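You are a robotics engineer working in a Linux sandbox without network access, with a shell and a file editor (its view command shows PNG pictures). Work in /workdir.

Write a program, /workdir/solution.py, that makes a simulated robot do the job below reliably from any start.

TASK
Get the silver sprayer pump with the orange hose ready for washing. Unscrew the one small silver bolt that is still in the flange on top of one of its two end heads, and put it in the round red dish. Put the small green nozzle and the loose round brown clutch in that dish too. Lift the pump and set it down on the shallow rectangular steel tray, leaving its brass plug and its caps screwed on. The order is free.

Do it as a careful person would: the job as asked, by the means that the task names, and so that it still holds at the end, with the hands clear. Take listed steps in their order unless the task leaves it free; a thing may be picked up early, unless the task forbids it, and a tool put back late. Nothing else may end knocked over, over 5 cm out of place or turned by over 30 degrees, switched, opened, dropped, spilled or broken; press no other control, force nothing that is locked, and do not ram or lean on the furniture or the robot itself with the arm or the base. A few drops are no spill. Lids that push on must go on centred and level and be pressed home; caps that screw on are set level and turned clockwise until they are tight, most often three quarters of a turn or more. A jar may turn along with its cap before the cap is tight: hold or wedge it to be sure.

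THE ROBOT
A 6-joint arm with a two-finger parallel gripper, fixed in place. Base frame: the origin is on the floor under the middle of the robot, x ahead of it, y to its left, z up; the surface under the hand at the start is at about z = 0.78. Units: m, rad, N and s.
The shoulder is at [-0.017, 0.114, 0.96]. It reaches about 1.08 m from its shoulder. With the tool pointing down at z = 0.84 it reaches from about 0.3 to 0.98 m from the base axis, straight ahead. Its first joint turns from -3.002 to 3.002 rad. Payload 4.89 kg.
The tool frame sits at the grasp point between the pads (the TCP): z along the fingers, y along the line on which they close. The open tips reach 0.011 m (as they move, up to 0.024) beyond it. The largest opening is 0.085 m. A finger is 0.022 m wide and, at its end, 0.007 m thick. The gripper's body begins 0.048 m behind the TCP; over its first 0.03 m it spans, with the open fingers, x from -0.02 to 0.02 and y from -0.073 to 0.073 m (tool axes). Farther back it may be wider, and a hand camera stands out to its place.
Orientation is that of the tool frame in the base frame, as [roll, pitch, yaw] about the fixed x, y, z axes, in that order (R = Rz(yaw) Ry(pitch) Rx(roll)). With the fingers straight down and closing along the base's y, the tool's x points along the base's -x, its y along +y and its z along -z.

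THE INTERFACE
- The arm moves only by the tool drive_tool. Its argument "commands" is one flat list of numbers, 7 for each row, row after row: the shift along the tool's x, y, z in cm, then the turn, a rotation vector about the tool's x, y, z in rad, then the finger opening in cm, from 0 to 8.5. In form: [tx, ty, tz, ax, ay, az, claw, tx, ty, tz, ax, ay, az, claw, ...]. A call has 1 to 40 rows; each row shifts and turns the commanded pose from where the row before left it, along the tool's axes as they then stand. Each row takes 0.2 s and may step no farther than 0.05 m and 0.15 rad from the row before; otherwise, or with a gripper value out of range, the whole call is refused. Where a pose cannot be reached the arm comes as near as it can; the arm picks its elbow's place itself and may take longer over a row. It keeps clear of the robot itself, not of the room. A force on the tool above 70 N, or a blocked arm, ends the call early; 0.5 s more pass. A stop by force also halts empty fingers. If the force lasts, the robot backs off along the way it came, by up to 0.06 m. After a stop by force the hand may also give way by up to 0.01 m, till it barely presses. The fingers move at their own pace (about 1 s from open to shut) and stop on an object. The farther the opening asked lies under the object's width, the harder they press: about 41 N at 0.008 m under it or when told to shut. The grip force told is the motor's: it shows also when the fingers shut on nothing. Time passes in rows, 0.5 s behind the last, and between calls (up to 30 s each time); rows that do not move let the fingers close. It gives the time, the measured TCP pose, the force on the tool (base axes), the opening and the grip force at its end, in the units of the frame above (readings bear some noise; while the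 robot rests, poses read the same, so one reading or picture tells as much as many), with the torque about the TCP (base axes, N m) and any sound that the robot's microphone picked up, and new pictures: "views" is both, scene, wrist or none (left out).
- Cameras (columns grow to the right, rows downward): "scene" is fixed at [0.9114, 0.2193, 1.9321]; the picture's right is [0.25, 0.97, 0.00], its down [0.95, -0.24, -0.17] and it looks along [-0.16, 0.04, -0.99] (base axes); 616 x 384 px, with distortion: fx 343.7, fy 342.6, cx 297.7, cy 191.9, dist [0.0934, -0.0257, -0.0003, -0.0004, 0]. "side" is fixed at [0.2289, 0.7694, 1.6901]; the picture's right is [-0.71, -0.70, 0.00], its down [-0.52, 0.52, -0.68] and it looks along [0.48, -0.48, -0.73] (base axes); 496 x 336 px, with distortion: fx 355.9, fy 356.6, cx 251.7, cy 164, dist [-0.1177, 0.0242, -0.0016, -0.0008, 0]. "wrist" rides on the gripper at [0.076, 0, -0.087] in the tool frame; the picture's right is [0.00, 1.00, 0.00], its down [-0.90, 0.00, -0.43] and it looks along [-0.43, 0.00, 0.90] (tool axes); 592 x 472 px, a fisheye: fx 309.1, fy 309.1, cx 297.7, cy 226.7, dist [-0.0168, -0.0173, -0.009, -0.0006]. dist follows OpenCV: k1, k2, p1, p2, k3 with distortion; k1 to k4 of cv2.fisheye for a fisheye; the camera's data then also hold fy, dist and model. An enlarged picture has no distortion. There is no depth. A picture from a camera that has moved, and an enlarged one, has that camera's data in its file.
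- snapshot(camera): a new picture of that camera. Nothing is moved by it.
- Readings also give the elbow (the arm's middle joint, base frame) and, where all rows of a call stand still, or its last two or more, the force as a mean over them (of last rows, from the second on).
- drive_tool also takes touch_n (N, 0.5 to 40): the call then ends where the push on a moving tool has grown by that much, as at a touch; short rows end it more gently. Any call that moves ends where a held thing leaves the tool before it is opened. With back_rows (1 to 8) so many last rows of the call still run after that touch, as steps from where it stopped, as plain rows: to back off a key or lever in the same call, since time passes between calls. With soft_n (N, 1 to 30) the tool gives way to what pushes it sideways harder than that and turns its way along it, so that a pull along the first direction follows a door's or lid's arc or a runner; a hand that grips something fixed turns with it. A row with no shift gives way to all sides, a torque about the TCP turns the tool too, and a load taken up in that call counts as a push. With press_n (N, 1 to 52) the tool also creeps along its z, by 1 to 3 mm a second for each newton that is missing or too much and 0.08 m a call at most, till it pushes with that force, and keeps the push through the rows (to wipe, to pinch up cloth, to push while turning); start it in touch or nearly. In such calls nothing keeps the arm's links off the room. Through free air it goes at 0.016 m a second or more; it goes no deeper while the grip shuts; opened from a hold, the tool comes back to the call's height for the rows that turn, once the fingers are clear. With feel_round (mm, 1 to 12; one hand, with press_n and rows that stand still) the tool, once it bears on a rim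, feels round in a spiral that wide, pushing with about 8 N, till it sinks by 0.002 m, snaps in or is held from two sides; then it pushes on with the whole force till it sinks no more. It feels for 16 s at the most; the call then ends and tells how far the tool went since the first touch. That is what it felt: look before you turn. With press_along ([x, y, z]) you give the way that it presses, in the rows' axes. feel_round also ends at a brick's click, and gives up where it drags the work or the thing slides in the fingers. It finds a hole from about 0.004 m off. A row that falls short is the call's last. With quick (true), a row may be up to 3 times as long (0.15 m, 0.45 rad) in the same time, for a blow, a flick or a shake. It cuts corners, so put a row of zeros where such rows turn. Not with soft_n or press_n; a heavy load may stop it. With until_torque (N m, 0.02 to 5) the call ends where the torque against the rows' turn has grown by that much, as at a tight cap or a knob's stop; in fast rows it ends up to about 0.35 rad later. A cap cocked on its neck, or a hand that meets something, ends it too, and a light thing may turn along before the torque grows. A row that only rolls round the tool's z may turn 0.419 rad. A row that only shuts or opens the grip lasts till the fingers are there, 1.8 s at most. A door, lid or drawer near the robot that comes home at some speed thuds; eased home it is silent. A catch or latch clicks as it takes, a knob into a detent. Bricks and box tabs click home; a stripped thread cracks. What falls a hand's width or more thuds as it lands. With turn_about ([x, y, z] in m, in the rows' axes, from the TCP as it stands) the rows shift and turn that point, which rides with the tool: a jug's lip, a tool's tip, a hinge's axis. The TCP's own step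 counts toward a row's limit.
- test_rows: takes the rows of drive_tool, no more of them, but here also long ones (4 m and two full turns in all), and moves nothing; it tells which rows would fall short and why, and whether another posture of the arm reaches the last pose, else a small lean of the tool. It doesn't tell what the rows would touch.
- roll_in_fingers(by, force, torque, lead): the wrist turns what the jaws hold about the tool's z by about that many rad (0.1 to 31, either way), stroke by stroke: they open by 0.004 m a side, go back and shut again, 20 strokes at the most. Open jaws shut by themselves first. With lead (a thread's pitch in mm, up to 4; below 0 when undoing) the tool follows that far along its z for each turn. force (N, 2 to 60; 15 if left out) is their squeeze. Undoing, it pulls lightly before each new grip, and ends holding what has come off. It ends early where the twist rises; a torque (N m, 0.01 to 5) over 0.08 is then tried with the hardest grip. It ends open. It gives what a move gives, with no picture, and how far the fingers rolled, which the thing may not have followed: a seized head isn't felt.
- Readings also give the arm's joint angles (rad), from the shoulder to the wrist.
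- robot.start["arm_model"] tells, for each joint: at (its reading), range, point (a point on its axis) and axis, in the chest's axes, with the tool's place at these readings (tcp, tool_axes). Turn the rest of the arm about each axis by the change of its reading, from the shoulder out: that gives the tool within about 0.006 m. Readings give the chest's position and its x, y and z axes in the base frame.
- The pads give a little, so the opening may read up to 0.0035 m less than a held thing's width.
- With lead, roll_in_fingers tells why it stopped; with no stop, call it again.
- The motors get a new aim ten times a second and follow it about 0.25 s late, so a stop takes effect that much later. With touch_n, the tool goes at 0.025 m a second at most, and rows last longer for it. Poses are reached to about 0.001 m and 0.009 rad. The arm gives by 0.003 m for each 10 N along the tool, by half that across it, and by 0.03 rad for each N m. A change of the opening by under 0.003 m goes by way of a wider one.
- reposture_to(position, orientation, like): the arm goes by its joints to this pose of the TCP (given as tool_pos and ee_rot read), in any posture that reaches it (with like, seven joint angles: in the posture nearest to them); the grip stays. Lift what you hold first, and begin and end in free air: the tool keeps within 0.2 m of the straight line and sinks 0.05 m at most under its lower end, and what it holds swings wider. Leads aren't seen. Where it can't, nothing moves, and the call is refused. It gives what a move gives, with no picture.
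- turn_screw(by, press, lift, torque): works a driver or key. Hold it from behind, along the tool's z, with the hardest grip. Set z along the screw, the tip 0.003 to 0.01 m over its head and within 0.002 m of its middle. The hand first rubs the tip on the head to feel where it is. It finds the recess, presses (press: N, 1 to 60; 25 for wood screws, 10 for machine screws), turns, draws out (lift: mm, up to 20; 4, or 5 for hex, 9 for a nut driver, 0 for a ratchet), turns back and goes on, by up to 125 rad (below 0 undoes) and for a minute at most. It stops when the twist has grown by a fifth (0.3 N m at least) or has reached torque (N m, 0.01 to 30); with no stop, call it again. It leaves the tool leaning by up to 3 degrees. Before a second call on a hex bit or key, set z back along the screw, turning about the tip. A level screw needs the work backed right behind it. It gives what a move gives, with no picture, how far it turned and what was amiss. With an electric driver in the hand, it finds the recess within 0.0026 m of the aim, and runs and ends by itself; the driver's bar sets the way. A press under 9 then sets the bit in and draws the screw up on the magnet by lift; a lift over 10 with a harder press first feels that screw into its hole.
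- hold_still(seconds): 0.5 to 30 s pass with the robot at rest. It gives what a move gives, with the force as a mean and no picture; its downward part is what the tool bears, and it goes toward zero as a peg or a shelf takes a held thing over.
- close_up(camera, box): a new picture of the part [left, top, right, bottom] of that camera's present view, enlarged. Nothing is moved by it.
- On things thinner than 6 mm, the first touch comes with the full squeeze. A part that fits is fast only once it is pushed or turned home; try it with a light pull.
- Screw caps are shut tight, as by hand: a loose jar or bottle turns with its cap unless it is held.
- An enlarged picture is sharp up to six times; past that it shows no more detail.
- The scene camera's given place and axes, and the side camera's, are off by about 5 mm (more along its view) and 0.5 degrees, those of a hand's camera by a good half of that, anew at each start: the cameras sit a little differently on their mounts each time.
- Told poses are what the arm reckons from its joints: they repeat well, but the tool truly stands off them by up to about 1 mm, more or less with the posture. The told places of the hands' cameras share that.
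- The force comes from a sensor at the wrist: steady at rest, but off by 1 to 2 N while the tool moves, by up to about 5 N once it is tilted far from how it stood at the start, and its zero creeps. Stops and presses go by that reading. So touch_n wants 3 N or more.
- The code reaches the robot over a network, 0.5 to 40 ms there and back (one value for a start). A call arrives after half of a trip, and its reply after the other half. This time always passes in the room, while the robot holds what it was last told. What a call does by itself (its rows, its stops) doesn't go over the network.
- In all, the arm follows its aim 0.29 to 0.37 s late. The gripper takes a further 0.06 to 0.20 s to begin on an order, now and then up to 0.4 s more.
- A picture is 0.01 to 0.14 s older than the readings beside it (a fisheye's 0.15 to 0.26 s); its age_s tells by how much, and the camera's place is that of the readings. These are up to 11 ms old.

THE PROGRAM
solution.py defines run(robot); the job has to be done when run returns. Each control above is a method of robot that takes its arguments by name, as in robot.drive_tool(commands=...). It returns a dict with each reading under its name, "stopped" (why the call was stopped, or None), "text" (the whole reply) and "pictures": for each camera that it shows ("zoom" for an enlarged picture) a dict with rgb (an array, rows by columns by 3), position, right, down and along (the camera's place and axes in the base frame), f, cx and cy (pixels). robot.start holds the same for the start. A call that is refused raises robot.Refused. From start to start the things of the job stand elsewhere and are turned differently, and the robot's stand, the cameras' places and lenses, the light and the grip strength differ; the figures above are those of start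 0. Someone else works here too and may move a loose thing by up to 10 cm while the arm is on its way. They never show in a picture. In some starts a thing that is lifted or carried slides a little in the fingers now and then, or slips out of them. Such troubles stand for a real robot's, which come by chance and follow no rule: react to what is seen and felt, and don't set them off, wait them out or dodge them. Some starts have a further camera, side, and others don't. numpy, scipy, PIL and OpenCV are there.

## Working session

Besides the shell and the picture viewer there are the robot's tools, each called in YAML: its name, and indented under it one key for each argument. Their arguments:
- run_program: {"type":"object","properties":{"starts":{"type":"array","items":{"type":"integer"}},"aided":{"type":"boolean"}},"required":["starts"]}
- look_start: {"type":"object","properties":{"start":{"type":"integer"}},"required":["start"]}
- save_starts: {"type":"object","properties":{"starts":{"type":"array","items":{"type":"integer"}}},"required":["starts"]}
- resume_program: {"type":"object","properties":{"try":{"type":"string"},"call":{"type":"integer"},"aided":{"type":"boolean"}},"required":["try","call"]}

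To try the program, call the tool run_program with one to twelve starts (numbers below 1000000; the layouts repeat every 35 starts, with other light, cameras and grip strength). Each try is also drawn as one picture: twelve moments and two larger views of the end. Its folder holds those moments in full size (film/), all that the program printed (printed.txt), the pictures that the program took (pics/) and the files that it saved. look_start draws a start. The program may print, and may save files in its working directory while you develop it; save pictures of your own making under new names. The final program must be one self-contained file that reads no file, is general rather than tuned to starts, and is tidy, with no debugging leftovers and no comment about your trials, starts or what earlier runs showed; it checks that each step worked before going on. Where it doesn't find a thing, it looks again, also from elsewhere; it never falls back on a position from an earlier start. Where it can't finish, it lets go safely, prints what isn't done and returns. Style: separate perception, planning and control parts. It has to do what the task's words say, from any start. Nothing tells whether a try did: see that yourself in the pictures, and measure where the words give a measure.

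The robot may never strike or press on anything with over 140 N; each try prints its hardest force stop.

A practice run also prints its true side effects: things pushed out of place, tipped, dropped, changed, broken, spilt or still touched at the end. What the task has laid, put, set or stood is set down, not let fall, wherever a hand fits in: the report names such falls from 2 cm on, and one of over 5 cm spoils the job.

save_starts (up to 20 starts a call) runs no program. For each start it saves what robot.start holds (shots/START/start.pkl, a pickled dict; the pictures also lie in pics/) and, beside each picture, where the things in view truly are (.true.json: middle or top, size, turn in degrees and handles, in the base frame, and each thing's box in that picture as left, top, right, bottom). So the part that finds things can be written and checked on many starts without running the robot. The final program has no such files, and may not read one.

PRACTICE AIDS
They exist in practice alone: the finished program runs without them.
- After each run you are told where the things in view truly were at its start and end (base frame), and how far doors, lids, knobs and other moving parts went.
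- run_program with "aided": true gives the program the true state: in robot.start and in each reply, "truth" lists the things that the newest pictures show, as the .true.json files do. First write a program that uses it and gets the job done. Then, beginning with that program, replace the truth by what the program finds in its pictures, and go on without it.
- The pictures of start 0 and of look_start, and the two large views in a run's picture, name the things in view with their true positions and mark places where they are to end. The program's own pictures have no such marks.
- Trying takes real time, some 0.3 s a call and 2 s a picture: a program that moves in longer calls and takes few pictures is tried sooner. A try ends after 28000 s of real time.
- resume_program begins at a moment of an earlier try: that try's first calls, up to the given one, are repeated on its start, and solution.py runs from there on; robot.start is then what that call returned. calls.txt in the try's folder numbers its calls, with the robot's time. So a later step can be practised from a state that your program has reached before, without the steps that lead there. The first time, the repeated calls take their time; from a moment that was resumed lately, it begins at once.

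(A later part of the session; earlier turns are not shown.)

View /workdir/runs/031_start28/film.png

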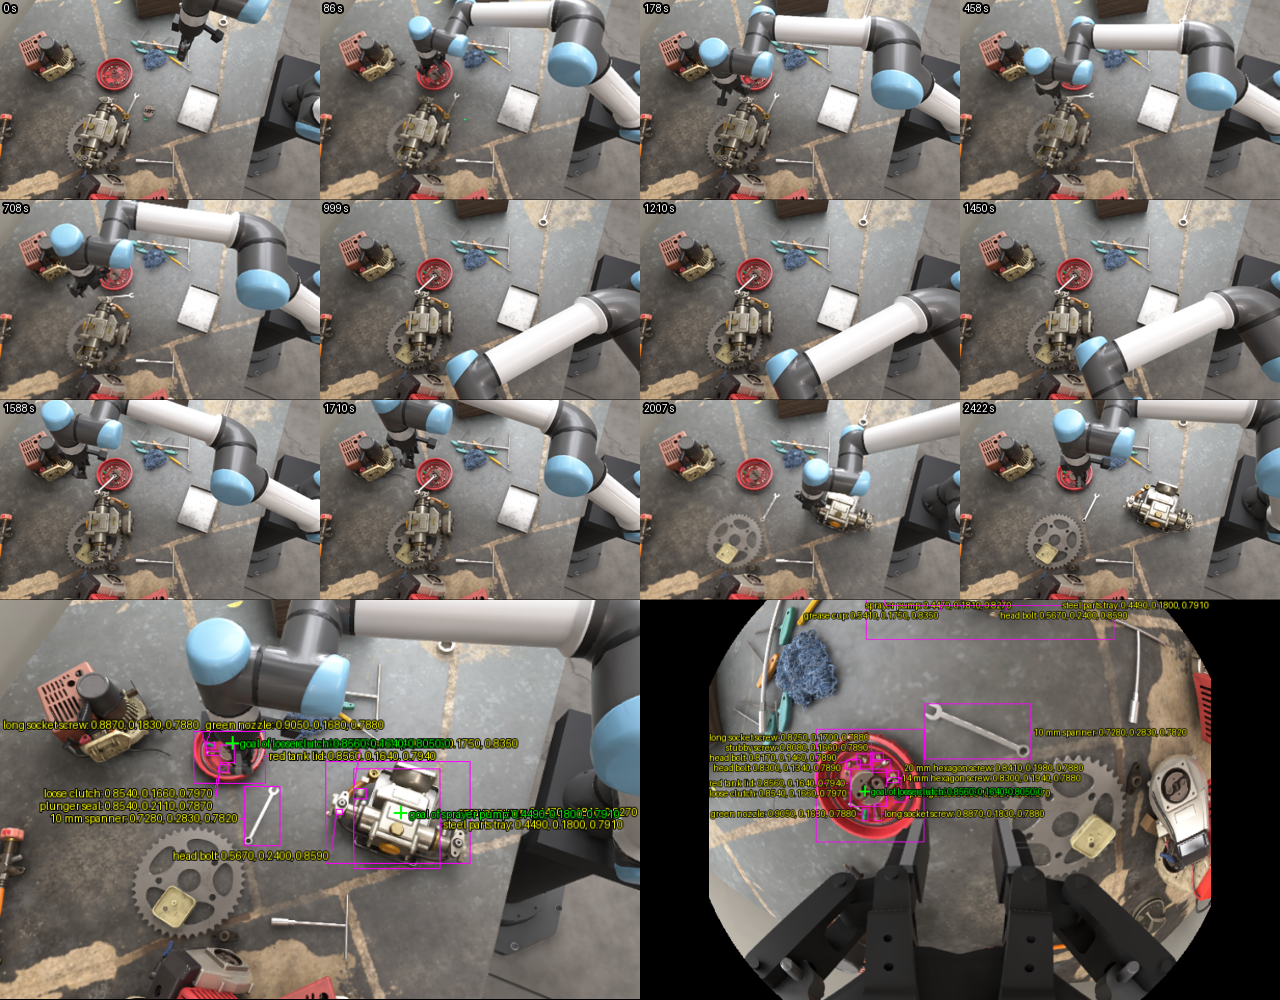

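```bash
cd /workdir; grep -n -E "held thing left|^ *[0-9.]+ +(!|> (take_bolt_out|loosen|lift_sp|pull_sp|lay_sp|unscrew|tidy|set_pump|touch_bolt))|spanner_in_hand ->|loosen_by_hand ->|locate V[0-9]+ bolt head P\([^)]*\) 0.002 3|take ->" runs/031_start28/log.txt | cut -c1-190 | sed -n 1,200p
```

```text
52:  49.8   ! take Trouble('the fingers have missed the clutch')
53:  49.8  ! fetch Trouble('the fingers have missed the clutch')
54:  49.8 ! put_in_dish Trouble('the fingers have missed the clutch')
83:  73.3   take -> P(579.9 211.8 780.0 a6.9 s0.72) 
123: 106.7   take -> P(644.5 309.9 780.0 a21.9 s0.82) 
170: 143.2   > take_bolt_out  P(805.0 430.2 780.0 a7.9 s0.58) P(842.2 313.1 780.0 a7.9 s0.36) P(855.6 164.0 780.0 a0.0 s0.77)
171: 143.2    > touch_bolt  P(842.2 313.1 780.0 a7.9 s0.36)
176: 154.2    > loosen_by_hand  P(842.2 313.1 780.0 a7.9 s0.36) 0.8855
178: 159.3     locate V49 bolt head P(842.2 313.1 780.0 a7.9 s0.36) 0.002 3.142 -> P(842.9 312.8 780.0 a9.2 s0.54) 
187: 177.8     locate V51 bolt head P(842.2 313.1 780.0 a7.9 s0.36) 0.002 3.142 -> P(842.8 312.7 780.0 a9.2 s0.55) 
188: 177.8    loosen_by_hand -> False 
189: 177.8    > loosen_with_spanner  P(805.0 430.2 780.0 a7.9 s0.58) P(842.2 313.1 780.0 a7.9 s0.36) 0.8855
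190: 177.8     locate V53 bolt head P(842.2 313.1 780.0 a7.9 s0.36) 0.002 3.142 -> P(842.7 312.7 780.0 a9.2 s0.53) 
191: 177.8     > lift_spanner 
209: 204.3      take -> P(726.4 217.0 780.0 a-92.3 s0.75) 
214: 208.7      spanner_in_hand -> [P(723.3 156.5 883.8 a-102.0 s0.37) T(724.8 204.5 908.8 y87.8 l0.0)] 
216: 208.7     > pull_spanner  P(723.3 156.5 883.8 a-102.0 s0.37) T(724.8 204.5 908.8 y87.8 l0.0) [842.2 313.1 882.1] 1.732
234: 241.1     spanner_in_hand -> [P(847.7 277.2 857.0 a-251.4 s0.55) T(864.0 232.5 882.0 y-71.0 l-0.2)] 
235: 241.1     locate V62 bolt head P(842.2 313.1 780.0 a7.9 s0.36) 0.002 3.142 -> P(842.1 313.1 780.0 a7.9 s0.51) 
236: 241.1     > pull_spanner  P(847.7 277.2 857.0 a-251.4 s0.55) T(864.0 232.5 882.0 y-71.0 l-0.2) [842.2 313.1 882.1] 1.709
248: 259.1     spanner_in_hand -> [P(862.8 294.9 857.5 a-221.9 s0.62) T(899.0 263.7 882.5 y-41.4 l0.1)] 
249: 259.1     locate V65 bolt head P(842.2 313.1 780.0 a7.9 s0.36) 0.002 3.142 -> P(843.5 313.8 780.0 a-14.8 s0.39) 
250: 259.1     > lay_spanner_back  P(862.8 294.9 857.5 a-221.9 s0.62) T(899.0 263.7 882.5 y-41.4 l0.1)
251: 259.1      . #167 rows 31  -> [796.4 228.  909.3] F[ 0.5 -0.3  0. ] Mz -0.02 w0.0 stopped in row 17: the held thing left the tool; the commanded pose is now the measured on
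252: 263.5     ! lay_spanner_back Slipped('what the fingers held has slipped out')
253: 263.5    ! loosen_with_spanner Slipped('what the fingers held has slipped out')
254: 263.5   ! take_bolt_out Slipped('what the fingers held has slipped out')
255: 263.5  ! fetch Slipped('what the fingers held has slipped out')
256: 263.5 ! put_in_dish Slipped('what the fingers held has slipped out')
292: 288.2   > take_bolt_out  P(805.0 430.2 780.0 a8.9 s0.57) P(844.2 313.7 780.0 a8.9 s0.28) P(855.6 163.8 780.0 a0.0 s0.79)
293: 288.2    > touch_bolt  P(844.2 313.7 780.0 a8.9 s0.28)
298: 299.1    > loosen_by_hand  P(844.2 313.7 780.0 a8.9 s0.28) 0.8858
300: 304.1     locate V78 bolt head P(844.2 313.7 780.0 a8.9 s0.28) 0.002 3.142 -> P(844.4 313.2 780.0 a-14.9 s0.54) 
309: 324.6     locate V80 bolt head P(844.2 313.7 780.0 a8.9 s0.28) 0.002 3.142 -> P(844.8 313.5 780.0 a20.1 s0.56) 
310: 324.6    loosen_by_hand -> True 
319: 342.5    > unscrew  P(844.2 313.7 780.0 a8.9 s0.28) 0.8858
322: 352.2     locate V88 bolt head P(844.2 313.7 780.0 a8.9 s0.28) 0.002 3.142 -> P(844.7 313.3 780.0 a20.1 s0.56) 
409: 631.0     . #302 rows 14 touch -> [845.2 315.8 897. ] F[ 1.3 -0.6  0.2] Mz -0.04 w0.0 stopped in row 10: the held thing left the tool; the commanded pose is now the measured on
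410: 633.4    ! unscrew Slipped('what the fingers held has slipped out')
411: 633.4   ! take_bolt_out Slipped('what the fingers held has slipped out')
412: 633.4  ! fetch Slipped('what the fingers held has slipped out')
413: 633.4 ! put_in_dish Slipped('what the fingers held has slipped out')
449: 658.8   > take_bolt_out  P(805.6 429.5 780.0 a9.4 s0.58) P(845.9 313.4 780.0 a9.4 s0.30) P(855.6 163.6 780.0 a0.0 s0.79)
450: 658.8    > touch_bolt  P(845.9 313.4 780.0 a9.4 s0.30)
455: 666.6    > loosen_by_hand  P(845.9 313.4 789.3 a9.4 s0.30) 0.8954
457: 671.6     locate V101 bolt head P(845.9 313.4 789.3 a9.4 s0.30) 0.002 3.142 -> P(844.5 314.6 789.3 a6.8 s0.54) 
466: 689.9     locate V103 bolt head P(845.9 313.4 789.3 a9.4 s0.30) 0.002 3.142 -> P(845.6 315.0 789.3 a-15.5 s0.66) 
467: 689.9    loosen_by_hand -> True 
476: 707.8    > unscrew  P(845.9 313.4 789.3 a9.4 s0.30) 0.8954
479: 717.6     locate V111 bolt head P(845.9 313.4 789.3 a9.4 s0.30) 0.002 3.142 -> P(845.6 314.6 789.3 a-14.2 s0.65) 
485: 727.4     . #356 rows 13 turn_ -> [848.4 314.9 892.1] F[1.2 0.  0.8] Mz -0.05 w0.0 stopped in row 12: the held thing left the tool; the commanded pose is now the measured on
486: 730.6    ! unscrew Slipped('what the fingers held has slipped out')
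487: 730.6   ! take_bolt_out Slipped('what the fingers held has slipped out')
488: 730.6  ! fetch Slipped('what the fingers held has slipped out')
489: 730.6 ! put_in_dish Slipped('what the fingers held has slipped out')
525: 756.3   > take_bolt_out  P(805.7 429.1 780.0 a9.4 s0.57) P(845.8 313.0 780.0 a9.4 s0.43) P(855.6 164.6 780.0 a0.0 s0.78)
526: 756.3    > touch_bolt  P(845.8 313.0 780.0 a9.4 s0.43)
531: 765.4    > loosen_by_hand  P(845.8 313.0 785.5 a9.4 s0.43) 0.8916
533: 770.5     locate V124 bolt head P(845.8 313.0 785.5 a9.4 s0.43) 0.002 3.142 -> P(845.8 313.1 785.5 a-13.1 s0.56) 
542: 790.8     locate V126 bolt head P(845.8 313.0 785.5 a9.4 s0.43) 0.002 3.142 -> P(846.0 313.1 785.5 a-11.8 s0.55) 
543: 790.8    loosen_by_hand -> False 
544: 790.8    > loosen_with_spanner  P(805.7 429.1 780.0 a9.4 s0.57) P(845.8 313.0 785.5 a9.4 s0.43) 0.8916
545: 790.8     locate V128 bolt head P(845.8 313.0 785.5 a9.4 s0.43) 0.002 3.142 -> P(846.0 313.1 785.5 a-13.1 s0.55) 
546: 790.8     > lift_spanner 
561: 809.6      take -> P(747.2 226.3 780.0 a-153.0 s0.72) 
566: 814.0      spanner_in_hand -> [P(685.2 193.1 883.6 a-152.7 s0.45) T(719.0 211.1 908.6 y27.4 l-0.1)] 
568: 814.0     > pull_spanner  P(685.2 193.1 883.6 a-152.7 s0.45) T(719.0 211.1 908.6 y27.4 l-0.1) [845.8 313.  888.2] 1.341
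579: 836.8     ! pull_spanner Slipped('what the fingers held has slipped out')
580: 836.8    ! loosen_with_spanner Slipped('what the fingers held has slipped out')
581: 836.8   ! take_bolt_out Slipped('what the fingers held has slipped out')
582: 836.8  ! fetch Slipped('what the fingers held has slipped out')
583: 836.8 ! put_in_dish Slipped('what the fingers held has slipped out')
589: 841.9 > tidy_spanner 
711:1044.2   ! find Trouble('the 10 mm spanner is nowhere to be seen')
712:1044.2  ! spanner_is_home Trouble('the 10 mm spanner is nowhere to be seen')
713:1044.2 ! tidy_spanner Trouble('the 10 mm spanner is nowhere to be seen')
719:1050.7 > tidy_spanner 
842:1255.8   ! find Trouble('the 10 mm spanner is nowhere to be seen')
843:1255.8  ! spanner_is_home Trouble('the 10 mm spanner is nowhere to be seen')
844:1255.8 ! tidy_spanner Trouble('the 10 mm spanner is nowhere to be seen')
850:1261.8 > tidy_spanner 
985:1481.9   ! find Trouble('the 10 mm spanner is nowhere to be seen')
986:1481.9  ! spanner_is_home Trouble('the 10 mm spanner is nowhere to be seen')
987:1481.9 ! tidy_spanner Trouble('the 10 mm spanner is nowhere to be seen')
993:1489.1 > tidy_spanner 
1120:1704.1   ! find Trouble('the 10 mm spanner is nowhere to be seen')
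1121:1704.1  ! spanner_is_home Trouble('the 10 mm spanner is nowhere to be seen')
1122:1704.1 ! tidy_spanner Trouble('the 10 mm spanner is nowhere to be seen')
1128:1710.2 > set_pump_in_tray 
1150:1731.6   take -> P(801.7 407.0 780.0 a21.9 s0.48) 
1213:1807.2   > take_bolt_out  P(447.0 217.8 780.0 a90.4 s0.47) P(568.0 239.5 780.0 a90.4 s0.24) P(855.2 165.0 780.0 a0.0 s0.75)
1214:1807.2    > touch_bolt  P(568.0 239.5 780.0 a90.4 s0.24)
1219:1815.8    > loosen_by_hand  P(568.0 239.5 785.6 a90.4 s0.24) 0.8917
1221:1820.9     locate V408 bolt head P(568.0 239.5 785.6 a90.4 s0.24) 0.002 3.142 -> P(567.7 239.5 785.6 a65.5 s0.47) 
1230:1841.6     locate V410 bolt head P(568.0 239.5 785.6 a90.4 s0.24) 0.002 3.142 -> P(568.1 239.4 785.6 a69.3 s0.48) 
1231:1841.6    loosen_by_hand -> False 
1232:1841.6    > loosen_with_spanner  P(447.0 217.8 780.0 a90.4 s0.47) P(568.0 239.5 785.6 a90.4 s0.24) 0.8917
1233:1841.6     locate V412 bolt head P(568.0 239.5 785.6 a90.4 s0.24) 0.002 3.142 -> P(568.1 239.4 785.6 a69.3 s0.47) 
1234:1841.6     > lift_spanner 
1251:1866.4      take -> P(928.0 302.4 780.0 a23.5 s0.83) 
1256:1870.0      spanner_in_hand -> [P(928.4 303.5 883.9 a23.6 s0.45) T(893.2 288.2 908.8 y-156.3 l0.2)] 
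1258:1870.0     > pull_spanner  P(928.4 303.5 883.9 a23.6 s0.45) T(893.2 288.2 908.8 y-156.3 l0.2) [568.  239.5 888.3] -3.504
1276:1901.2     spanner_in_hand -> [P(597.7 227.5 863.3 a159.5 s0.40) T(636.4 214.0 888.2 y-20.3 l0.1)] 
1277:1901.2     locate V421 bolt head P(568.0 239.5 785.6 a90.4 s0.24) 0.002 3.142 -> P(567.6 239.2 785.6 a66.6 s0.42) 
1278:1901.2     > pull_spanner  P(597.7 227.5 863.3 a159.5 s0.40) T(636.4 214.0 888.2 y-20.3 l0.1) [568.  239.5 888.3] -3.549
1296:1928.7     spanner_in_hand -> [P(600.5 227.0 862.4 a158.7 s0.37) T(637.1 211.4 887.3 y-23.5 l0.2)] 
1297:1928.7     locate V424 bolt head P(568.0 239.5 785.6 a90.4 s0.24) 0.002 3.142 -> P(567.9 240.1 785.6 a69.1 s0.41) 
1298:1928.7     > pull_spanner  P(600.5 227.0 862.4 a158.7 s0.37) T(637.1 211.4 887.3 y-23.5 l0.2) [568.  239.5 888.3] -3.507
1316:1956.0     spanner_in_hand -> [P(600.2 227.3 863.0 a159.4 s0.37) T(636.6 212.2 887.9 y-23.2 l0.0)] 
1317:1956.0     locate V427 bolt head P(568.0 239.5 785.6 a90.4 s0.24) 0.002 3.142 -> P(568.0 240.4 785.6 a69.1 s0.41) 
1318:1956.0     > lay_spanner_back  P(600.2 227.3 863.0 a159.4 s0.37) T(636.6 212.2 887.9 y-23.2 l0.0)
1325:1969.2    ! loosen_with_spanner Trouble('the spanner has not turned the bolt')
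1326:1969.2   ! take_bolt_out Trouble('the spanner has not turned the bolt')
1327:1969.2  ! fetch Trouble('the spanner has not turned the bolt')
1328:1969.2 ! put_in_dish Trouble('the spanner has not turned the bolt')
1364:1998.8   > take_bolt_out  P(446.6 217.9 780.0 a90.7 s0.52) P(567.4 240.0 780.0 a90.7 s0.24) P(855.8 163.2 780.0 a0.0 s0.77)
1365:1998.8    > touch_bolt  P(567.4 240.0 780.0 a90.7 s0.24)
1370:2007.7    > loosen_by_hand  P(567.4 240.0 785.6 a90.7 s0.24) 0.8917
1372:2012.8     locate V440 bolt head P(567.4 240.0 785.6 a90.7 s0.24) 0.002 3.142 -> P(567.7 240.0 785.6 a68.2 s0.47) 
1381:2033.5     locate V442 bolt head P(567.4 240.0 785.6 a90.7 s0.24) 0.002 3.142 -> P(567.3 240.2 785.6 a68.2 s0.47) 
1382:2033.5    loosen_by_hand -> False 
1383:2033.5    > loosen_with_spanner  P(446.6 217.9 780.0 a90.7 s0.52) P(567.4 240.0 785.6 a90.7 s0.24) 0.8917
1384:2033.5     locate V444 bolt head P(567.4 240.0 785.6 a90.7 s0.24) 0.002 3.142 -> P(567.3 240.2 785.6 a68.2 s0.46) 
1385:2033.5     > lift_spanner 
1400:2051.8      take -> P(726.0 217.0 780.0 a-95.6 s0.77) 
1405:2055.4      spanner_in_hand -> [P(725.5 216.6 884.0 a-95.8 s0.57) T(731.6 275.2 908.9 y84.3 l0.0)] 
1407:2055.4     > pull_spanner  P(725.5 216.6 884.0 a-95.8 s0.57) T(731.6 275.2 908.9 y84.3 l0.0) [567.4 240.  888.3] -3.522
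1408:2055.4      . #1114 rows 21  -> [688.3 244.1 909.7] F[ 0.8 -0.2  0.3] Mz -0.03 w0.0 stopped in row 10: the held thing left the tool; the commanded pose is now the measured on
1409:2058.6     ! pull_spanner Slipped('what the fingers held has slipped out')
1410:2058.6    ! loosen_with_spanner Slipped('what the fingers held has slipped out')
1411:2058.6   ! take_bolt_out Slipped('what the fingers held has slipped out')
1412:2058.6  ! fetch Slipped('what the fingers held has slipped out')
1413:2058.6 ! put_in_dish Slipped('what the fingers held has slipped out')
1449:2085.7   > take_bolt_out  P(446.5 217.7 780.0 a90.7 s0.53) P(567.3 239.9 780.0 a90.7 s0.26) P(855.8 163.8 780.0 a0.0 s0.80)
1450:2085.7    > touch_bolt  P(567.3 239.9 780.0 a90.7 s0.26)
1455:2094.7    > loosen_by_hand  P(567.3 239.9 785.5 a90.7 s0.26) 0.8916
1457:2099.7     locate V462 bolt head P(567.3 239.9 785.5 a90.7 s0.26) 0.002 3.142 -> P(567.4 240.4 785.5 a68.2 s0.49) 
1466:2120.2     locate V464 bolt head P(567.3 239.9 785.5 a90.7 s0.26) 0.002 3.142 -> P(567.1 240.4 785.5 a69.3 s0.48) 
1467:2120.2    loosen_by_hand -> False 
1468:2120.2    > loosen_with_spanner  P(446.5 217.7 780.0 a90.7 s0.53) P(567.3 239.9 785.5 a90.7 s0.26) 0.8916
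1469:2120.2     locate V466 bolt head P(567.3 239.9 785.5 a90.7 s0.26) 0.002 3.142 -> P(567.1 240.4 785.5 a69.3 s0.48) 
1470:2120.2     > lift_spanner 
1485:2136.9      take -> P(679.5 209.7 780.0 a-121.6 s0.78) 
1490:2140.6      spanner_in_hand -> [P(679.5 208.9 883.8 a-121.4 s0.58) T(710.1 258.9 908.8 y58.2 l-0.2)] 
1492:2140.6     > pull_spanner  P(679.5 208.9 883.8 a-121.4 s0.58) T(710.1 258.9 908.8 y58.2 l-0.2) [567.3 239.9 888.2] -3.502
1510:2169.9     spanner_in_hand -> [P(599.6 228.2 862.7 a-201.4 s0.69) T(654.0 208.0 887.7 y-21.0 l0.1)] 
1511:2169.9     locate V474 bolt head P(567.3 239.9 785.5 a90.7 s0.26) 0.002 3.142 -> P(567.7 239.9 785.5 a69.5 s0.53) 
1512:2169.9     > pull_spanner  P(599.6 228.2 862.7 a-201.4 s0.69) T(654.0 208.0 887.7 y-21.0 l0.1) [567.3 239.9 888.2] -3.499
1528:2195.2     spanner_in_hand -> [P(601.0 227.9 863.1 a-199.9 s0.72) T(656.1 208.9 888.1 y-19.8 l0.1)] 
1529:2195.2     locate V477 bolt head P(567.3 239.9 785.5 a90.7 s0.26) 0.002 3.142 -> P(567.6 240.1 785.5 a69.5 s0.54) 
1530:2195.2     > pull_spanner  P(601.0 227.9 863.1 a-199.9 s0.72) T(656.1 208.9 888.1 y-19.8 l0.1) [567.3 239.9 888.2] -3.499
1548:2222.6     spanner_in_hand -> [P(601.8 228.8 862.6 a-200.4 s0.69) T(656.7 209.0 887.6 y-20.3 l0.2)] 
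1549:2222.6     locate V480 bolt head P(567.3 239.9 785.5 a90.7 s0.26) 0.002 3.142 -> P(567.7 240.3 785.5 a70.8 s0.55) 
1550:2222.6     > lay_spanner_back  P(601.8 228.8 862.6 a-200.4 s0.69) T(656.7 209.0 887.6 y-20.3 l0.2)
1551:2222.6      . #1216 rows 28  -> [710.7 259.8 908.8] F[1.8 0.  0. ] Mz -0.05 w0.0 stopped in row 18: the held thing left the tool; the commanded pose is now the measured on
1552:2227.3     ! lay_spanner_back Slipped('what the fingers held has slipped out')
1553:2227.3    ! loosen_with_spanner Slipped('what the fingers held has slipped out')
1554:2227.3   ! take_bolt_out Slipped('what the fingers held has slipped out')
1555:2227.3  ! fetch Slipped('what the fingers held has slipped out')
1556:2227.3 ! put_in_dish Slipped('what the fingers held has slipped out')
1592:2255.3   > take_bolt_out  P(446.3 217.8 780.0 a90.7 s0.51) P(567.1 240.1 780.0 a90.7 s0.26) P(855.8 164.0 780.0 a0.0 s0.78)
1593:2255.3    > touch_bolt  P(567.1 240.1 780.0 a90.7 s0.26)
1598:2264.2    > loosen_by_hand  P(567.1 240.1 785.6 a90.7 s0.26) 0.8917
1600:2269.2     locate V493 bolt head P(567.1 240.1 785.6 a90.7 s0.26) 0.002 3.142 -> P(567.3 240.5 785.6 a68.2 s0.48) 
1609:2289.8     locate V495 bolt head P(567.1 240.1 785.6 a90.7 s0.26) 0.002 3.142 -> P(567.1 240.6 785.6 a68.2 s0.47) 
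1610:2289.8    loosen_by_hand -> False 
1611:2289.8    > loosen_with_spanner  P(446.3 217.8 780.0 a90.7 s0.51) P(567.1 240.1 785.6 a90.7 s0.26) 0.8917
1612:2289.8     locate V497 bolt head P(567.1 240.1 785.6 a90.7 s0.26) 0.002 3.142 -> P(567.1 240.6 785.6 a68.2 s0.47) 
1613:2289.8     > lift_spanner 
1630:2308.3      take -> P(663.1 214.6 780.0 a-114.2 s0.77) 
1635:2311.9      spanner_in_hand -> [P(663.8 213.0 884.0 a-113.8 s0.60) T(687.2 267.2 908.9 y65.9 l0.0)] 
1637:2311.9     > pull_spanner  P(663.8 213.0 884.0 a-113.8 s0.60) T(687.2 267.2 908.9 y65.9 l0.0) [567.1 240.1 888.3] -3.521
1655:2341.4     spanner_in_hand -> [P(603.0 226.8 862.7 a-202.4 s0.72) T(657.5 205.3 887.6 y-22.1 l-0.1)] 
1656:2341.4     locate V506 bolt head P(567.1 240.1 785.6 a90.7 s0.26) 0.002 3.142 -> P(567.3 240.2 785.6 a70.9 s0.54) 
1657:2341.4     > pull_spanner  P(603.0 226.8 862.7 a-202.4 s0.72) T(657.5 205.3 887.6 y-22.1 l-0.1) [567.1 240.1 888.3] -3.475
1673:2367.0     spanner_in_hand -> [P(605.0 228.4 862.8 a-199.3 s0.71) T(660.5 210.2 887.7 y-19.0 l0.0)] 
1674:2367.0     locate V509 bolt head P(567.1 240.1 785.6 a90.7 s0.26) 0.002 3.142 -> P(567.4 239.9 785.6 a70.9 s0.56) 
1675:2367.0     > pull_spanner  P(605.0 228.4 862.8 a-199.3 s0.71) T(660.5 210.2 887.7 y-19.0 l0.0) [567.1 240.1 888.3] -3.475
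1693:2394.6     spanner_in_hand -> [P(603.8 227.4 863.3 a-199.3 s0.74) T(659.3 209.2 888.2 y-19.0 l0.0)] 
1694:2394.6     locate V512 bolt head P(567.1 240.1 785.6 a90.7 s0.26) 0.002 3.142 -> P(567.2 239.8 785.6 a70.9 s0.54) 
1695:2394.6     > lay_spanner_back  P(603.8 227.4 863.3 a-199.3 s0.74) T(659.3 209.2 888.2 y-19.0 l0.0)
1702:2408.1    ! loosen_with_spanner Trouble('the spanner has not turned the bolt')
1703:2408.1   ! take_bolt_out Trouble('the spanner has not turned the bolt')
1704:2408.1  ! fetch Trouble('the spanner has not turned the bolt')
1705:2408.1 ! put_in_dish Trouble('the spanner has not turned the bolt')
1711:2413.0 > tidy_spanner 
```

```bash
cd /workdir; sed -n '319,412p;450,490p' runs/031_start28/log.txt | cut -c1-170
```

```text
 342.5    > unscrew  P(844.2 313.7 780.0 a8.9 s0.28) 0.8858
 342.5     . #214 rows 40  -> [843.5 313.6 930.3] F[1.1 0.2 1. ] Mz 0.00 w50.0 
 351.2     . #215 rows 2  -> [843.5 313.6 930.3] F[1.  0.5 1.8] Mz -0.01 w50.0 
 352.2     locate V88 bolt head P(844.2 313.7 780.0 a8.9 s0.28) 0.002 3.142 -> P(844.7 313.3 780.0 a20.1 s0.56) 
 352.2     > straddle  P(844.2 313.7 780.0 a8.9 s0.28) -0.3272 0.8858
 352.2      . #218 rows 19  -> [846.3 313.6 893. ] F[0.9 0.5 0.9] Mz -0.02 w16.0 
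 356.8      . #219 rows 15 touch -> [846.  313.5 881.2] F[1.5 0.6 1.4] Mz -0.01 w16.0 
 360.4      . #220 rows 1  -> [846.  313.5 881.2] F[1.3 0.7 1.5] Mz -0.01 w16.0 
 361.2     straddle -> 0.8812 
 361.2     . #221 rows 15 turn_ -> [845.9 314.7 881.4] F[ 2.6 -2.4 -2.2] Mz -0.02 w10.1 
 365.2     . #222 rows 2  -> [845.9 314.6 881.4] F[ 1.7 -2.7  0.9] Mz -0.01 w10.1 
 366.3     . #223 rows 19 turn_ -> [845.6 314.4 881.3] F[ 2.5 -2.1 -2.9] Mz -0.02 w10.1 
 371.8     . #224 rows 2  -> [845.6 314.3 881.3] F[ 1.6 -1.9  0.8] Mz -0.03 w10.1 
 372.8     . #225 rows 19 turn_ -> [845.9 314.5 881.4] F[ 3.6 -2.  -2.7] Mz -0.03 w10.1 
 378.2     . #226 rows 2  -> [845.9 314.4 881.3] F[ 2.4 -2.3  0.9] Mz -0.02 w10.1 
 379.3     . #227 rows 19 turn_ -> [845.9 314.5 881.7] F[ 2.6 -2.  -2.9] Mz -0.04 w10.1 
 384.5     . #228 rows 2  -> [845.9 314.5 881.7] F[ 2.4 -2.   0.5] Mz -0.01 w10.1 
 385.5     . #229 rows 19 turn_ -> [845.7 314.3 881.8] F[ 3.1 -3.5 -2.1] Mz -0.03 w10.1 
 390.7     . #230 rows 2  -> [845.7 314.2 881.6] F[ 2.4 -3.7  0.7] Mz -0.01 w10.1 
 391.7     . #231 rows 19 turn_ -> [845.7 314.4 882.7] F[ 3.4 -4.1 -0.1] Mz -0.02 w10.1 
 397.3     . #232 rows 2  -> [845.7 314.4 882.7] F[ 3.2 -4.5  1.8] Mz -0.01 w10.1 
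 398.4     . #233 rows 19 turn_ -> [845.6 314.3 882.9] F[ 2.6 -3.4 -2.4] Mz -0.02 w10.1 
 404.2     . #234 rows 2  -> [845.6 314.2 882.8] F[ 2.1 -3.8  1. ] Mz -0.01 w10.1 
 405.2     . #235 rows 19 turn_ -> [845.8 314.5 883.1] F[ 3.8 -4.  -2.2] Mz -0.02 w10.1 
 410.8     . #236 rows 2  -> [845.8 314.4 882.9] F[ 3.  -4.6  0.8] Mz -0.03 w10.1 
 411.8     . #237 rows 19 turn_ -> [845.7 314.3 883.2] F[ 3.6 -3.5 -2.4] Mz -0.03 w10.1 
 417.6     . #238 rows 2  -> [845.6 314.2 883. ] F[ 3.  -3.7  0.4] Mz -0.01 w10.1 
 418.7     . #239 rows 19 turn_ -> [845.8 314.4 883.2] F[ 3.6 -3.4 -2.5] Mz -0.02 w10.1 
 424.3     . #240 rows 2  -> [845.8 314.3 883. ] F[ 3.2 -3.9  0.4] Mz 0.00 w10.1 
 425.4     . #241 rows 19 turn_ -> [845.8 314.1 883.2] F[ 3.  -3.6 -2.9] Mz -0.01 w10.1 
 431.0     . #242 rows 2  -> [845.8 314.  883.1] F[ 2.1 -4.  -0.2] Mz -0.01 w10.1 
 432.0     . #243 rows 19 turn_ -> [845.8 314.1 883.2] F[ 3.1 -4.  -2.8] Mz 0.00 w10.1 
 437.6     . #244 rows 2  -> [845.8 314.1 883. ] F[ 2.7 -4.7  0.9] Mz -0.01 w10.1 
 438.7     . #245 rows 19 turn_ -> [845.6 313.8 883.3] F[ 2.8 -3.4 -2.6] Mz -0.01 w10.1 
 444.3     . #246 rows 2  -> [845.6 313.7 883.2] F[ 2.3 -3.4  1. ] Mz -0.01 w10.1 
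 445.4     . #247 rows 19 turn_ -> [845.8 314.  883.5] F[ 3.3 -4.  -1.9] Mz -0.01 w10.1 
 451.2     . #248 rows 2  -> [845.7 313.9 883.3] F[ 2.6 -4.4  1.2] Mz -0.01 w10.1 
 452.2     . #249 rows 19 turn_ -> [846.1 314.4 884.3] F[ 4.  -3.4 -2.4] Mz -0.02 w10.1 
 457.8     . #250 rows 2  -> [846.1 314.3 884.1] F[ 3.3 -4.2  0.5] Mz -0.03 w10.1 
 458.8     . #251 rows 19 turn_ -> [845.7 313.9 884.5] F[ 3.2 -3.3 -2.6] Mz -0.02 w10.1 
 464.4     . #252 rows 2  -> [845.7 313.6 884.4] F[ 2.9 -4.1  1.1] Mz -0.02 w10.1 
 465.5     . #253 rows 19 turn_ -> [845.9 313.8 884.7] F[ 4.3 -3.9 -2.3] Mz -0.02 w10.1 
 471.1     . #254 rows 2  -> [845.9 313.8 884.5] F[ 3.8 -4.2  0.8] Mz -0.02 w10.1 
 472.1     . #255 rows 19 turn_ -> [845.9 314.1 884.9] F[ 3.4 -3.7 -2. ] Mz -0.02 w10.1 
 477.8     . #256 rows 2  -> [845.9 314.1 884.8] F[ 3.1 -4.5  1.4] Mz -0.02 w10.1 
 478.8     . #257 rows 19 turn_ -> [845.8 314.3 885. ] F[ 4.  -4.1 -2.3] Mz -0.02 w10.1 
 484.7     . #258 rows 2  -> [845.8 314.2 884.7] F[ 3.6 -4.   0.7] Mz -0.03 w10.1 
 485.7     . #259 rows 19 turn_ -> [845.8 314.3 885. ] F[ 3.6 -3.6 -2. ] Mz -0.04 w10.1 
 491.7     . #260 rows 2  -> [845.8 314.2 884.7] F[ 2.6 -3.8  1.3] Mz -0.01 w10.1 
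 492.7     . #261 rows 19 turn_ -> [846.  314.  885.1] F[ 2.9 -3.6 -2.6] Mz -0.02 w10.1 
 498.3     . #262 rows 2  -> [845.9 314.  885. ] F[ 2.4 -3.6  0.7] Mz -0.03 w10.1 
 499.3     . #263 rows 19 turn_ -> [846.  313.7 885.3] F[ 2.9 -2.7 -2.4] Mz -0.03 w10.1 
 504.9     . #264 rows 2  -> [846.  313.7 885.2] F[ 1.8 -3.   0.8] Mz -0.02 w10.1 
 506.0     . #265 rows 19 turn_ -> [846.  313.8 885.4] F[ 3.7 -4.3 -1.8] Mz -0.05 w10.1 
 511.2     . #266 rows 2  -> [846.  313.8 885.2] F[ 2.9 -4.2  1.3] Mz -0.05 w10.1 
 512.2     . #267 rows 19 turn_ -> [846.2 314.1 885.4] F[ 3.9 -4.3 -2.8] Mz -0.02 w10.1 
 517.8     . #268 rows 2  -> [846.2 314.  885.2] F[ 3.1 -4.7  0.7] Mz -0.02 w10.1 
 518.9     . #269 rows 19 turn_ -> [846.1 313.8 886.1] F[ 4.  -5.2 -2.4] Mz -0.04 w10.1 
 524.6     . #270 rows 2  -> [846.2 313.6 885.9] F[ 2.7 -3.6  0.5] Mz -0.04 w10.1 
 525.7     . #271 rows 19 turn_ -> [846.4 313.8 886.1] F[ 3.7 -4.4 -2.5] Mz -0.03 w10.1 
 531.5     . #272 rows 2  -> [846.4 313.8 886. ] F[ 2.8 -4.4  1.2] Mz 0.00 w10.1 
 532.5     . #273 rows 19 turn_ -> [846.2 313.8 886.4] F[ 4.4 -5.  -2.1] Mz -0.02 w10.1 
 538.1     . #274 rows 2  -> [846.2 313.6 886.2] F[ 3.2 -4.   0.7] Mz -0.03 w10.1 
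 539.1     . #275 rows 19 turn_ -> [846.2 314.1 886.6] F[ 3.1 -3.9 -2. ] Mz -0.03 w10.1 
 544.7     . #276 rows 2  -> [846.2 313.9 886.2] F[ 3.  -4.4  0.9] Mz -0.03 w10.1 
 545.7     . #277 rows 19 turn_ -> [845.9 313.6 887. ] F[ 3.6 -5.1 -1.7] Mz -0.03 w10.1 
 551.5     . #278 rows 2  -> [845.9 313.4 886.8] F[ 2.6 -4.2  0.5] Mz -0.04 w10.1 
 552.5     . #279 rows 19 turn_ -> [845.8 313.4 887.3] F[ 5.  -4.9 -2.5] Mz -0.03 w10.1 
 557.9     . #280 rows 2  -> [845.8 313.2 887. ] F[ 4.  -5.3  1. ] Mz -0.03 w10.1 
 558.9     . #281 rows 19 turn_ -> [845.8 313.5 887.3] F[ 4.5 -4.8 -2.8] Mz -0.04 w10.1 
 564.5     . #282 rows 2  -> [845.8 313.3 887. ] F[ 3.1 -4.5  0. ] Mz -0.02 w10.1 
 565.6     . #283 rows 19 turn_ -> [846.2 313.7 887.7] F[ 4.4 -5.5 -2.6] Mz -0.04 w10.1 
 571.4     . #284 rows 2  -> [846.3 313.5 887.2] F[ 4.3 -4.3  0.7] Mz -0.03 w10.1 
 572.4     . #285 rows 19 turn_ -> [846.2 313.5 887.4] F[ 4.1 -3.9 -2.6] Mz -0.03 w10.1 
 578.1     . #286 rows 2  -> [846.2 313.5 887.2] F[ 3.2 -4.2  0.5] Mz -0.03 w10.1 
 579.1     . #287 rows 19 turn_ -> [846.1 313.4 888. ] F[ 4.  -5.6 -1.8] Mz -0.02 w10.1 
 584.7     . #288 rows 2  -> [846.2 313.3 887.8] F[ 3.4 -5.7  0.6] Mz -0.03 w10.1 
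 585.7     . #289 rows 19 turn_ -> [845.9 313.6 889.6] F[ 2.5 -3.4 -0.1] Mz -0.03 w10.1 
 591.4     . #290 rows 2  -> [845.8 313.4 888.5] F[ 2.5 -3.4  0.9] Mz -0.03 w10.1 
 592.4     . #291 rows 19 turn_ -> [845.9 313.6 889.6] F[ 2.8 -3.5 -0.6] Mz -0.02 w10.1 
 597.7     . #292 rows 2  -> [845.7 313.6 888.6] F[ 2.9 -3.8  1. ] Mz -0.02 w10.1 
 598.7     . #293 rows 19 turn_ -> [846.1 313.6 889.8] F[ 3.4 -4.3 -0.8] Mz -0.02 w10.1 
 604.3     . #294 rows 2  -> [846.  313.5 888.6] F[ 3.  -3.9  0.9] Mz 0.00 w10.1 
 605.4     . #295 rows 19 turn_ -> [845.8 313.3 889.8] F[ 2.9 -4.3  0. ] Mz -0.03 w10.1 
 610.9     . #296 rows 2  -> [845.9 313.4 888.8] F[ 2.3 -4.   1.3] Mz -0.04 w10.1 
 611.9     . #297 rows 19 turn_ -> [845.9 313.4 890.4] F[ 2.4 -4.  -0.3] Mz -0.03 w10.1 
 617.5     . #298 rows 2  -> [845.9 313.3 889.2] F[ 2.9 -4.2  0.7] Mz -0.04 w10.1 
 618.6     . #299 rows 19 turn_ -> [846.  313.5 890.8] F[ 2.8 -3.8 -0.6] Mz -0.01 w10.1 
 624.4     . #300 rows 2  -> [846.1 313.5 889.1] F[ 3.5 -3.9  0.7] Mz -0.04 w10.1 
 625.4     . #301 rows 19 turn_ -> [846.1 313.7 890.9] F[ 3.  -4.4  0.7] Mz -0.03 w10.1 
 631.0     . #302 rows 14 touch -> [845.2 315.8 897. ] F[ 1.3 -0.6  0.2] Mz -0.04 w0.0 stopped in row 10: the held thing left the tool; the commanded pose is now the meas
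 633.4    ! unscrew Slipped('what the fingers held has slipped out')
 633.4   ! take_bolt_out Slipped('what the fingers held has slipped out')
 633.4  ! fetch Slipped('what the fingers held has slipped out')
 658.8    > touch_bolt  P(845.9 313.4 780.0 a9.4 s0.30)
 658.8     . #322 rows 22  -> [851.3 314.9 898.3] F[0.9 0.1 0.5] Mz -0.03 w0.0 
 664.0     . #323 rows 21 touch -> [851.7 314.2 895.4] F[ 1.3 -0.5  1.3] Mz -0.01 w0.0 stopped in row 6: the force on the tool changed by as much as was asked; the comman
 665.8     . #324 rows 1  -> [852.4 314.6 898.8] F[ 0.9 -0.3  0.4] Mz -0.05 w0.0 
 666.6    touch_bolt -> 0.8954 
 666.6    > loosen_by_hand  P(845.9 313.4 789.3 a9.4 s0.30) 0.8954
 666.6     . #325 rows 22  -> [845.8 313.9 939.5] F[1.6 0.6 0.3] Mz -0.04 w50.4 
 671.6     locate V101 bolt head P(845.9 313.4 789.3 a9.4 s0.30) 0.002 3.142 -> P(844.5 314.6 789.3 a6.8 s0.54) 
 671.6     > straddle  P(845.9 313.4 789.3 a9.4 s0.30) -0.5693 0.8954
 671.6      . #328 rows 17  -> [848.3 312.8 903.4] F[0.9 0.  0.5] Mz -0.02 w16.4 
 675.8      . #329 rows 15 touch -> [848.1 312.9 891.5] F[0.9 0.5 0.7] Mz -0.02 w16.4 
 679.4      . #330 rows 1  -> [848.1 312.9 891.6] F[1.2 0.7 1. ] Mz -0.02 w16.4 
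 680.2     straddle -> 0.8908 
 680.2     . #331 rows 9 turn_ -> [848.7 314.6 891.7] F[-1.6 -0.2  0.5] Mz -0.04 w10.1 
 683.1     . #332 rows 3  -> [848.8 314.6 891.6] F[1.4 0.2 0.2] Mz -0.03 w16.0 
 684.5     . #333 rows 24  -> [845.5 313.5 939.9] F[1.  0.5 0.7] Mz -0.04 w50.0 
 689.9     locate V103 bolt head P(845.9 313.4 789.3 a9.4 s0.30) 0.002 3.142 -> P(845.6 315.0 789.3 a-15.5 s0.66) 
 689.9    loosen_by_hand -> True 
 689.9    > memorise  [845.9 313.4 789.3] [855.6 163.6 780. ]
 689.9     . #336 rows 21  -> [ 858.9  319.2 1000.7] F[0.1 0.4 1.2] Mz -0.03 w85.3 
 694.9     . #338 rows 5  -> [ 864.3  243.3 1000.6] F[1.4 0.  0. ] Mz -0.03 w85.3 
 696.5     . #340 rows 5  -> [ 869.7  167.5 1001.2] F[1.1 0.8 0.2] Mz -0.04 w85.3 
 698.2     . #341 rows 2  -> [869.1 166.  999.8] F[0.7 0.6 0.2] Mz -0.05 w85.3 
 699.2     . #343 rows 23  -> [843.8 171.6 999.3] F[ 1.3 -0.1  0.7] Mz -0.02 w85.3 
 704.5     . #345 rows 5  -> [838.4 246.  999.8] F[0.8 0.2 0. ] Mz -0.03 w85.3 
 706.2     . #347 rows 5  -> [833.1 319.5 999.3] F[1.4 0.2 0.2] Mz -0.03 w85.3 
 707.8    > unscrew  P(845.9 313.4 789.3 a9.4 s0.30) 0.8954
 707.8     . #349 rows 40  -> [845.7 312.6 938.5] F[0.9 0.6 0.5] Mz -0.01 w50.0 
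 716.5     . #350 rows 2  -> [845.6 312.6 938.6] F[1.3 0.7 0.6] Mz -0.02 w50.0 
 717.6     locate V111 bolt head P(845.9 313.4 789.3 a9.4 s0.30) 0.002 3.142 -> P(845.6 314.6 789.3 a-14.2 s0.65) 
 717.6     > straddle  P(845.9 313.4 789.3 a9.4 s0.30) 0.1112 0.8954
 717.6      . #353 rows 23  -> [848.6 314.3 902.6] F[0.9 0.4 0.3] Mz -0.05 w16.0 
 722.9      . #354 rows 15 touch -> [848.7 314.4 890.3] F[0.5 0.7 1. ] Mz -0.04 w16.0 
 726.5      . #355 rows 1  -> [848.7 314.4 890.4] F[1.2 0.8 0.8] Mz -0.04 w16.0 
 727.4     straddle -> 0.8908 
 727.4     . #356 rows 13 turn_ -> [848.4 314.9 892.1] F[1.2 0.  0.8] Mz -0.05 w0.0 stopped in row 12: the held thing left the tool; the commanded pose is now the measure
 730.6    ! unscrew Slipped('what the fingers held has slipped out')
 730.6   ! take_bolt_out Slipped('what the fingers held has slipped out')
 730.6  ! fetch Slipped('what the fingers held has slipped out')
 730.6 ! put_in_dish Slipped('what the fingers held has slipped out')
 730.6 > let_go 
```

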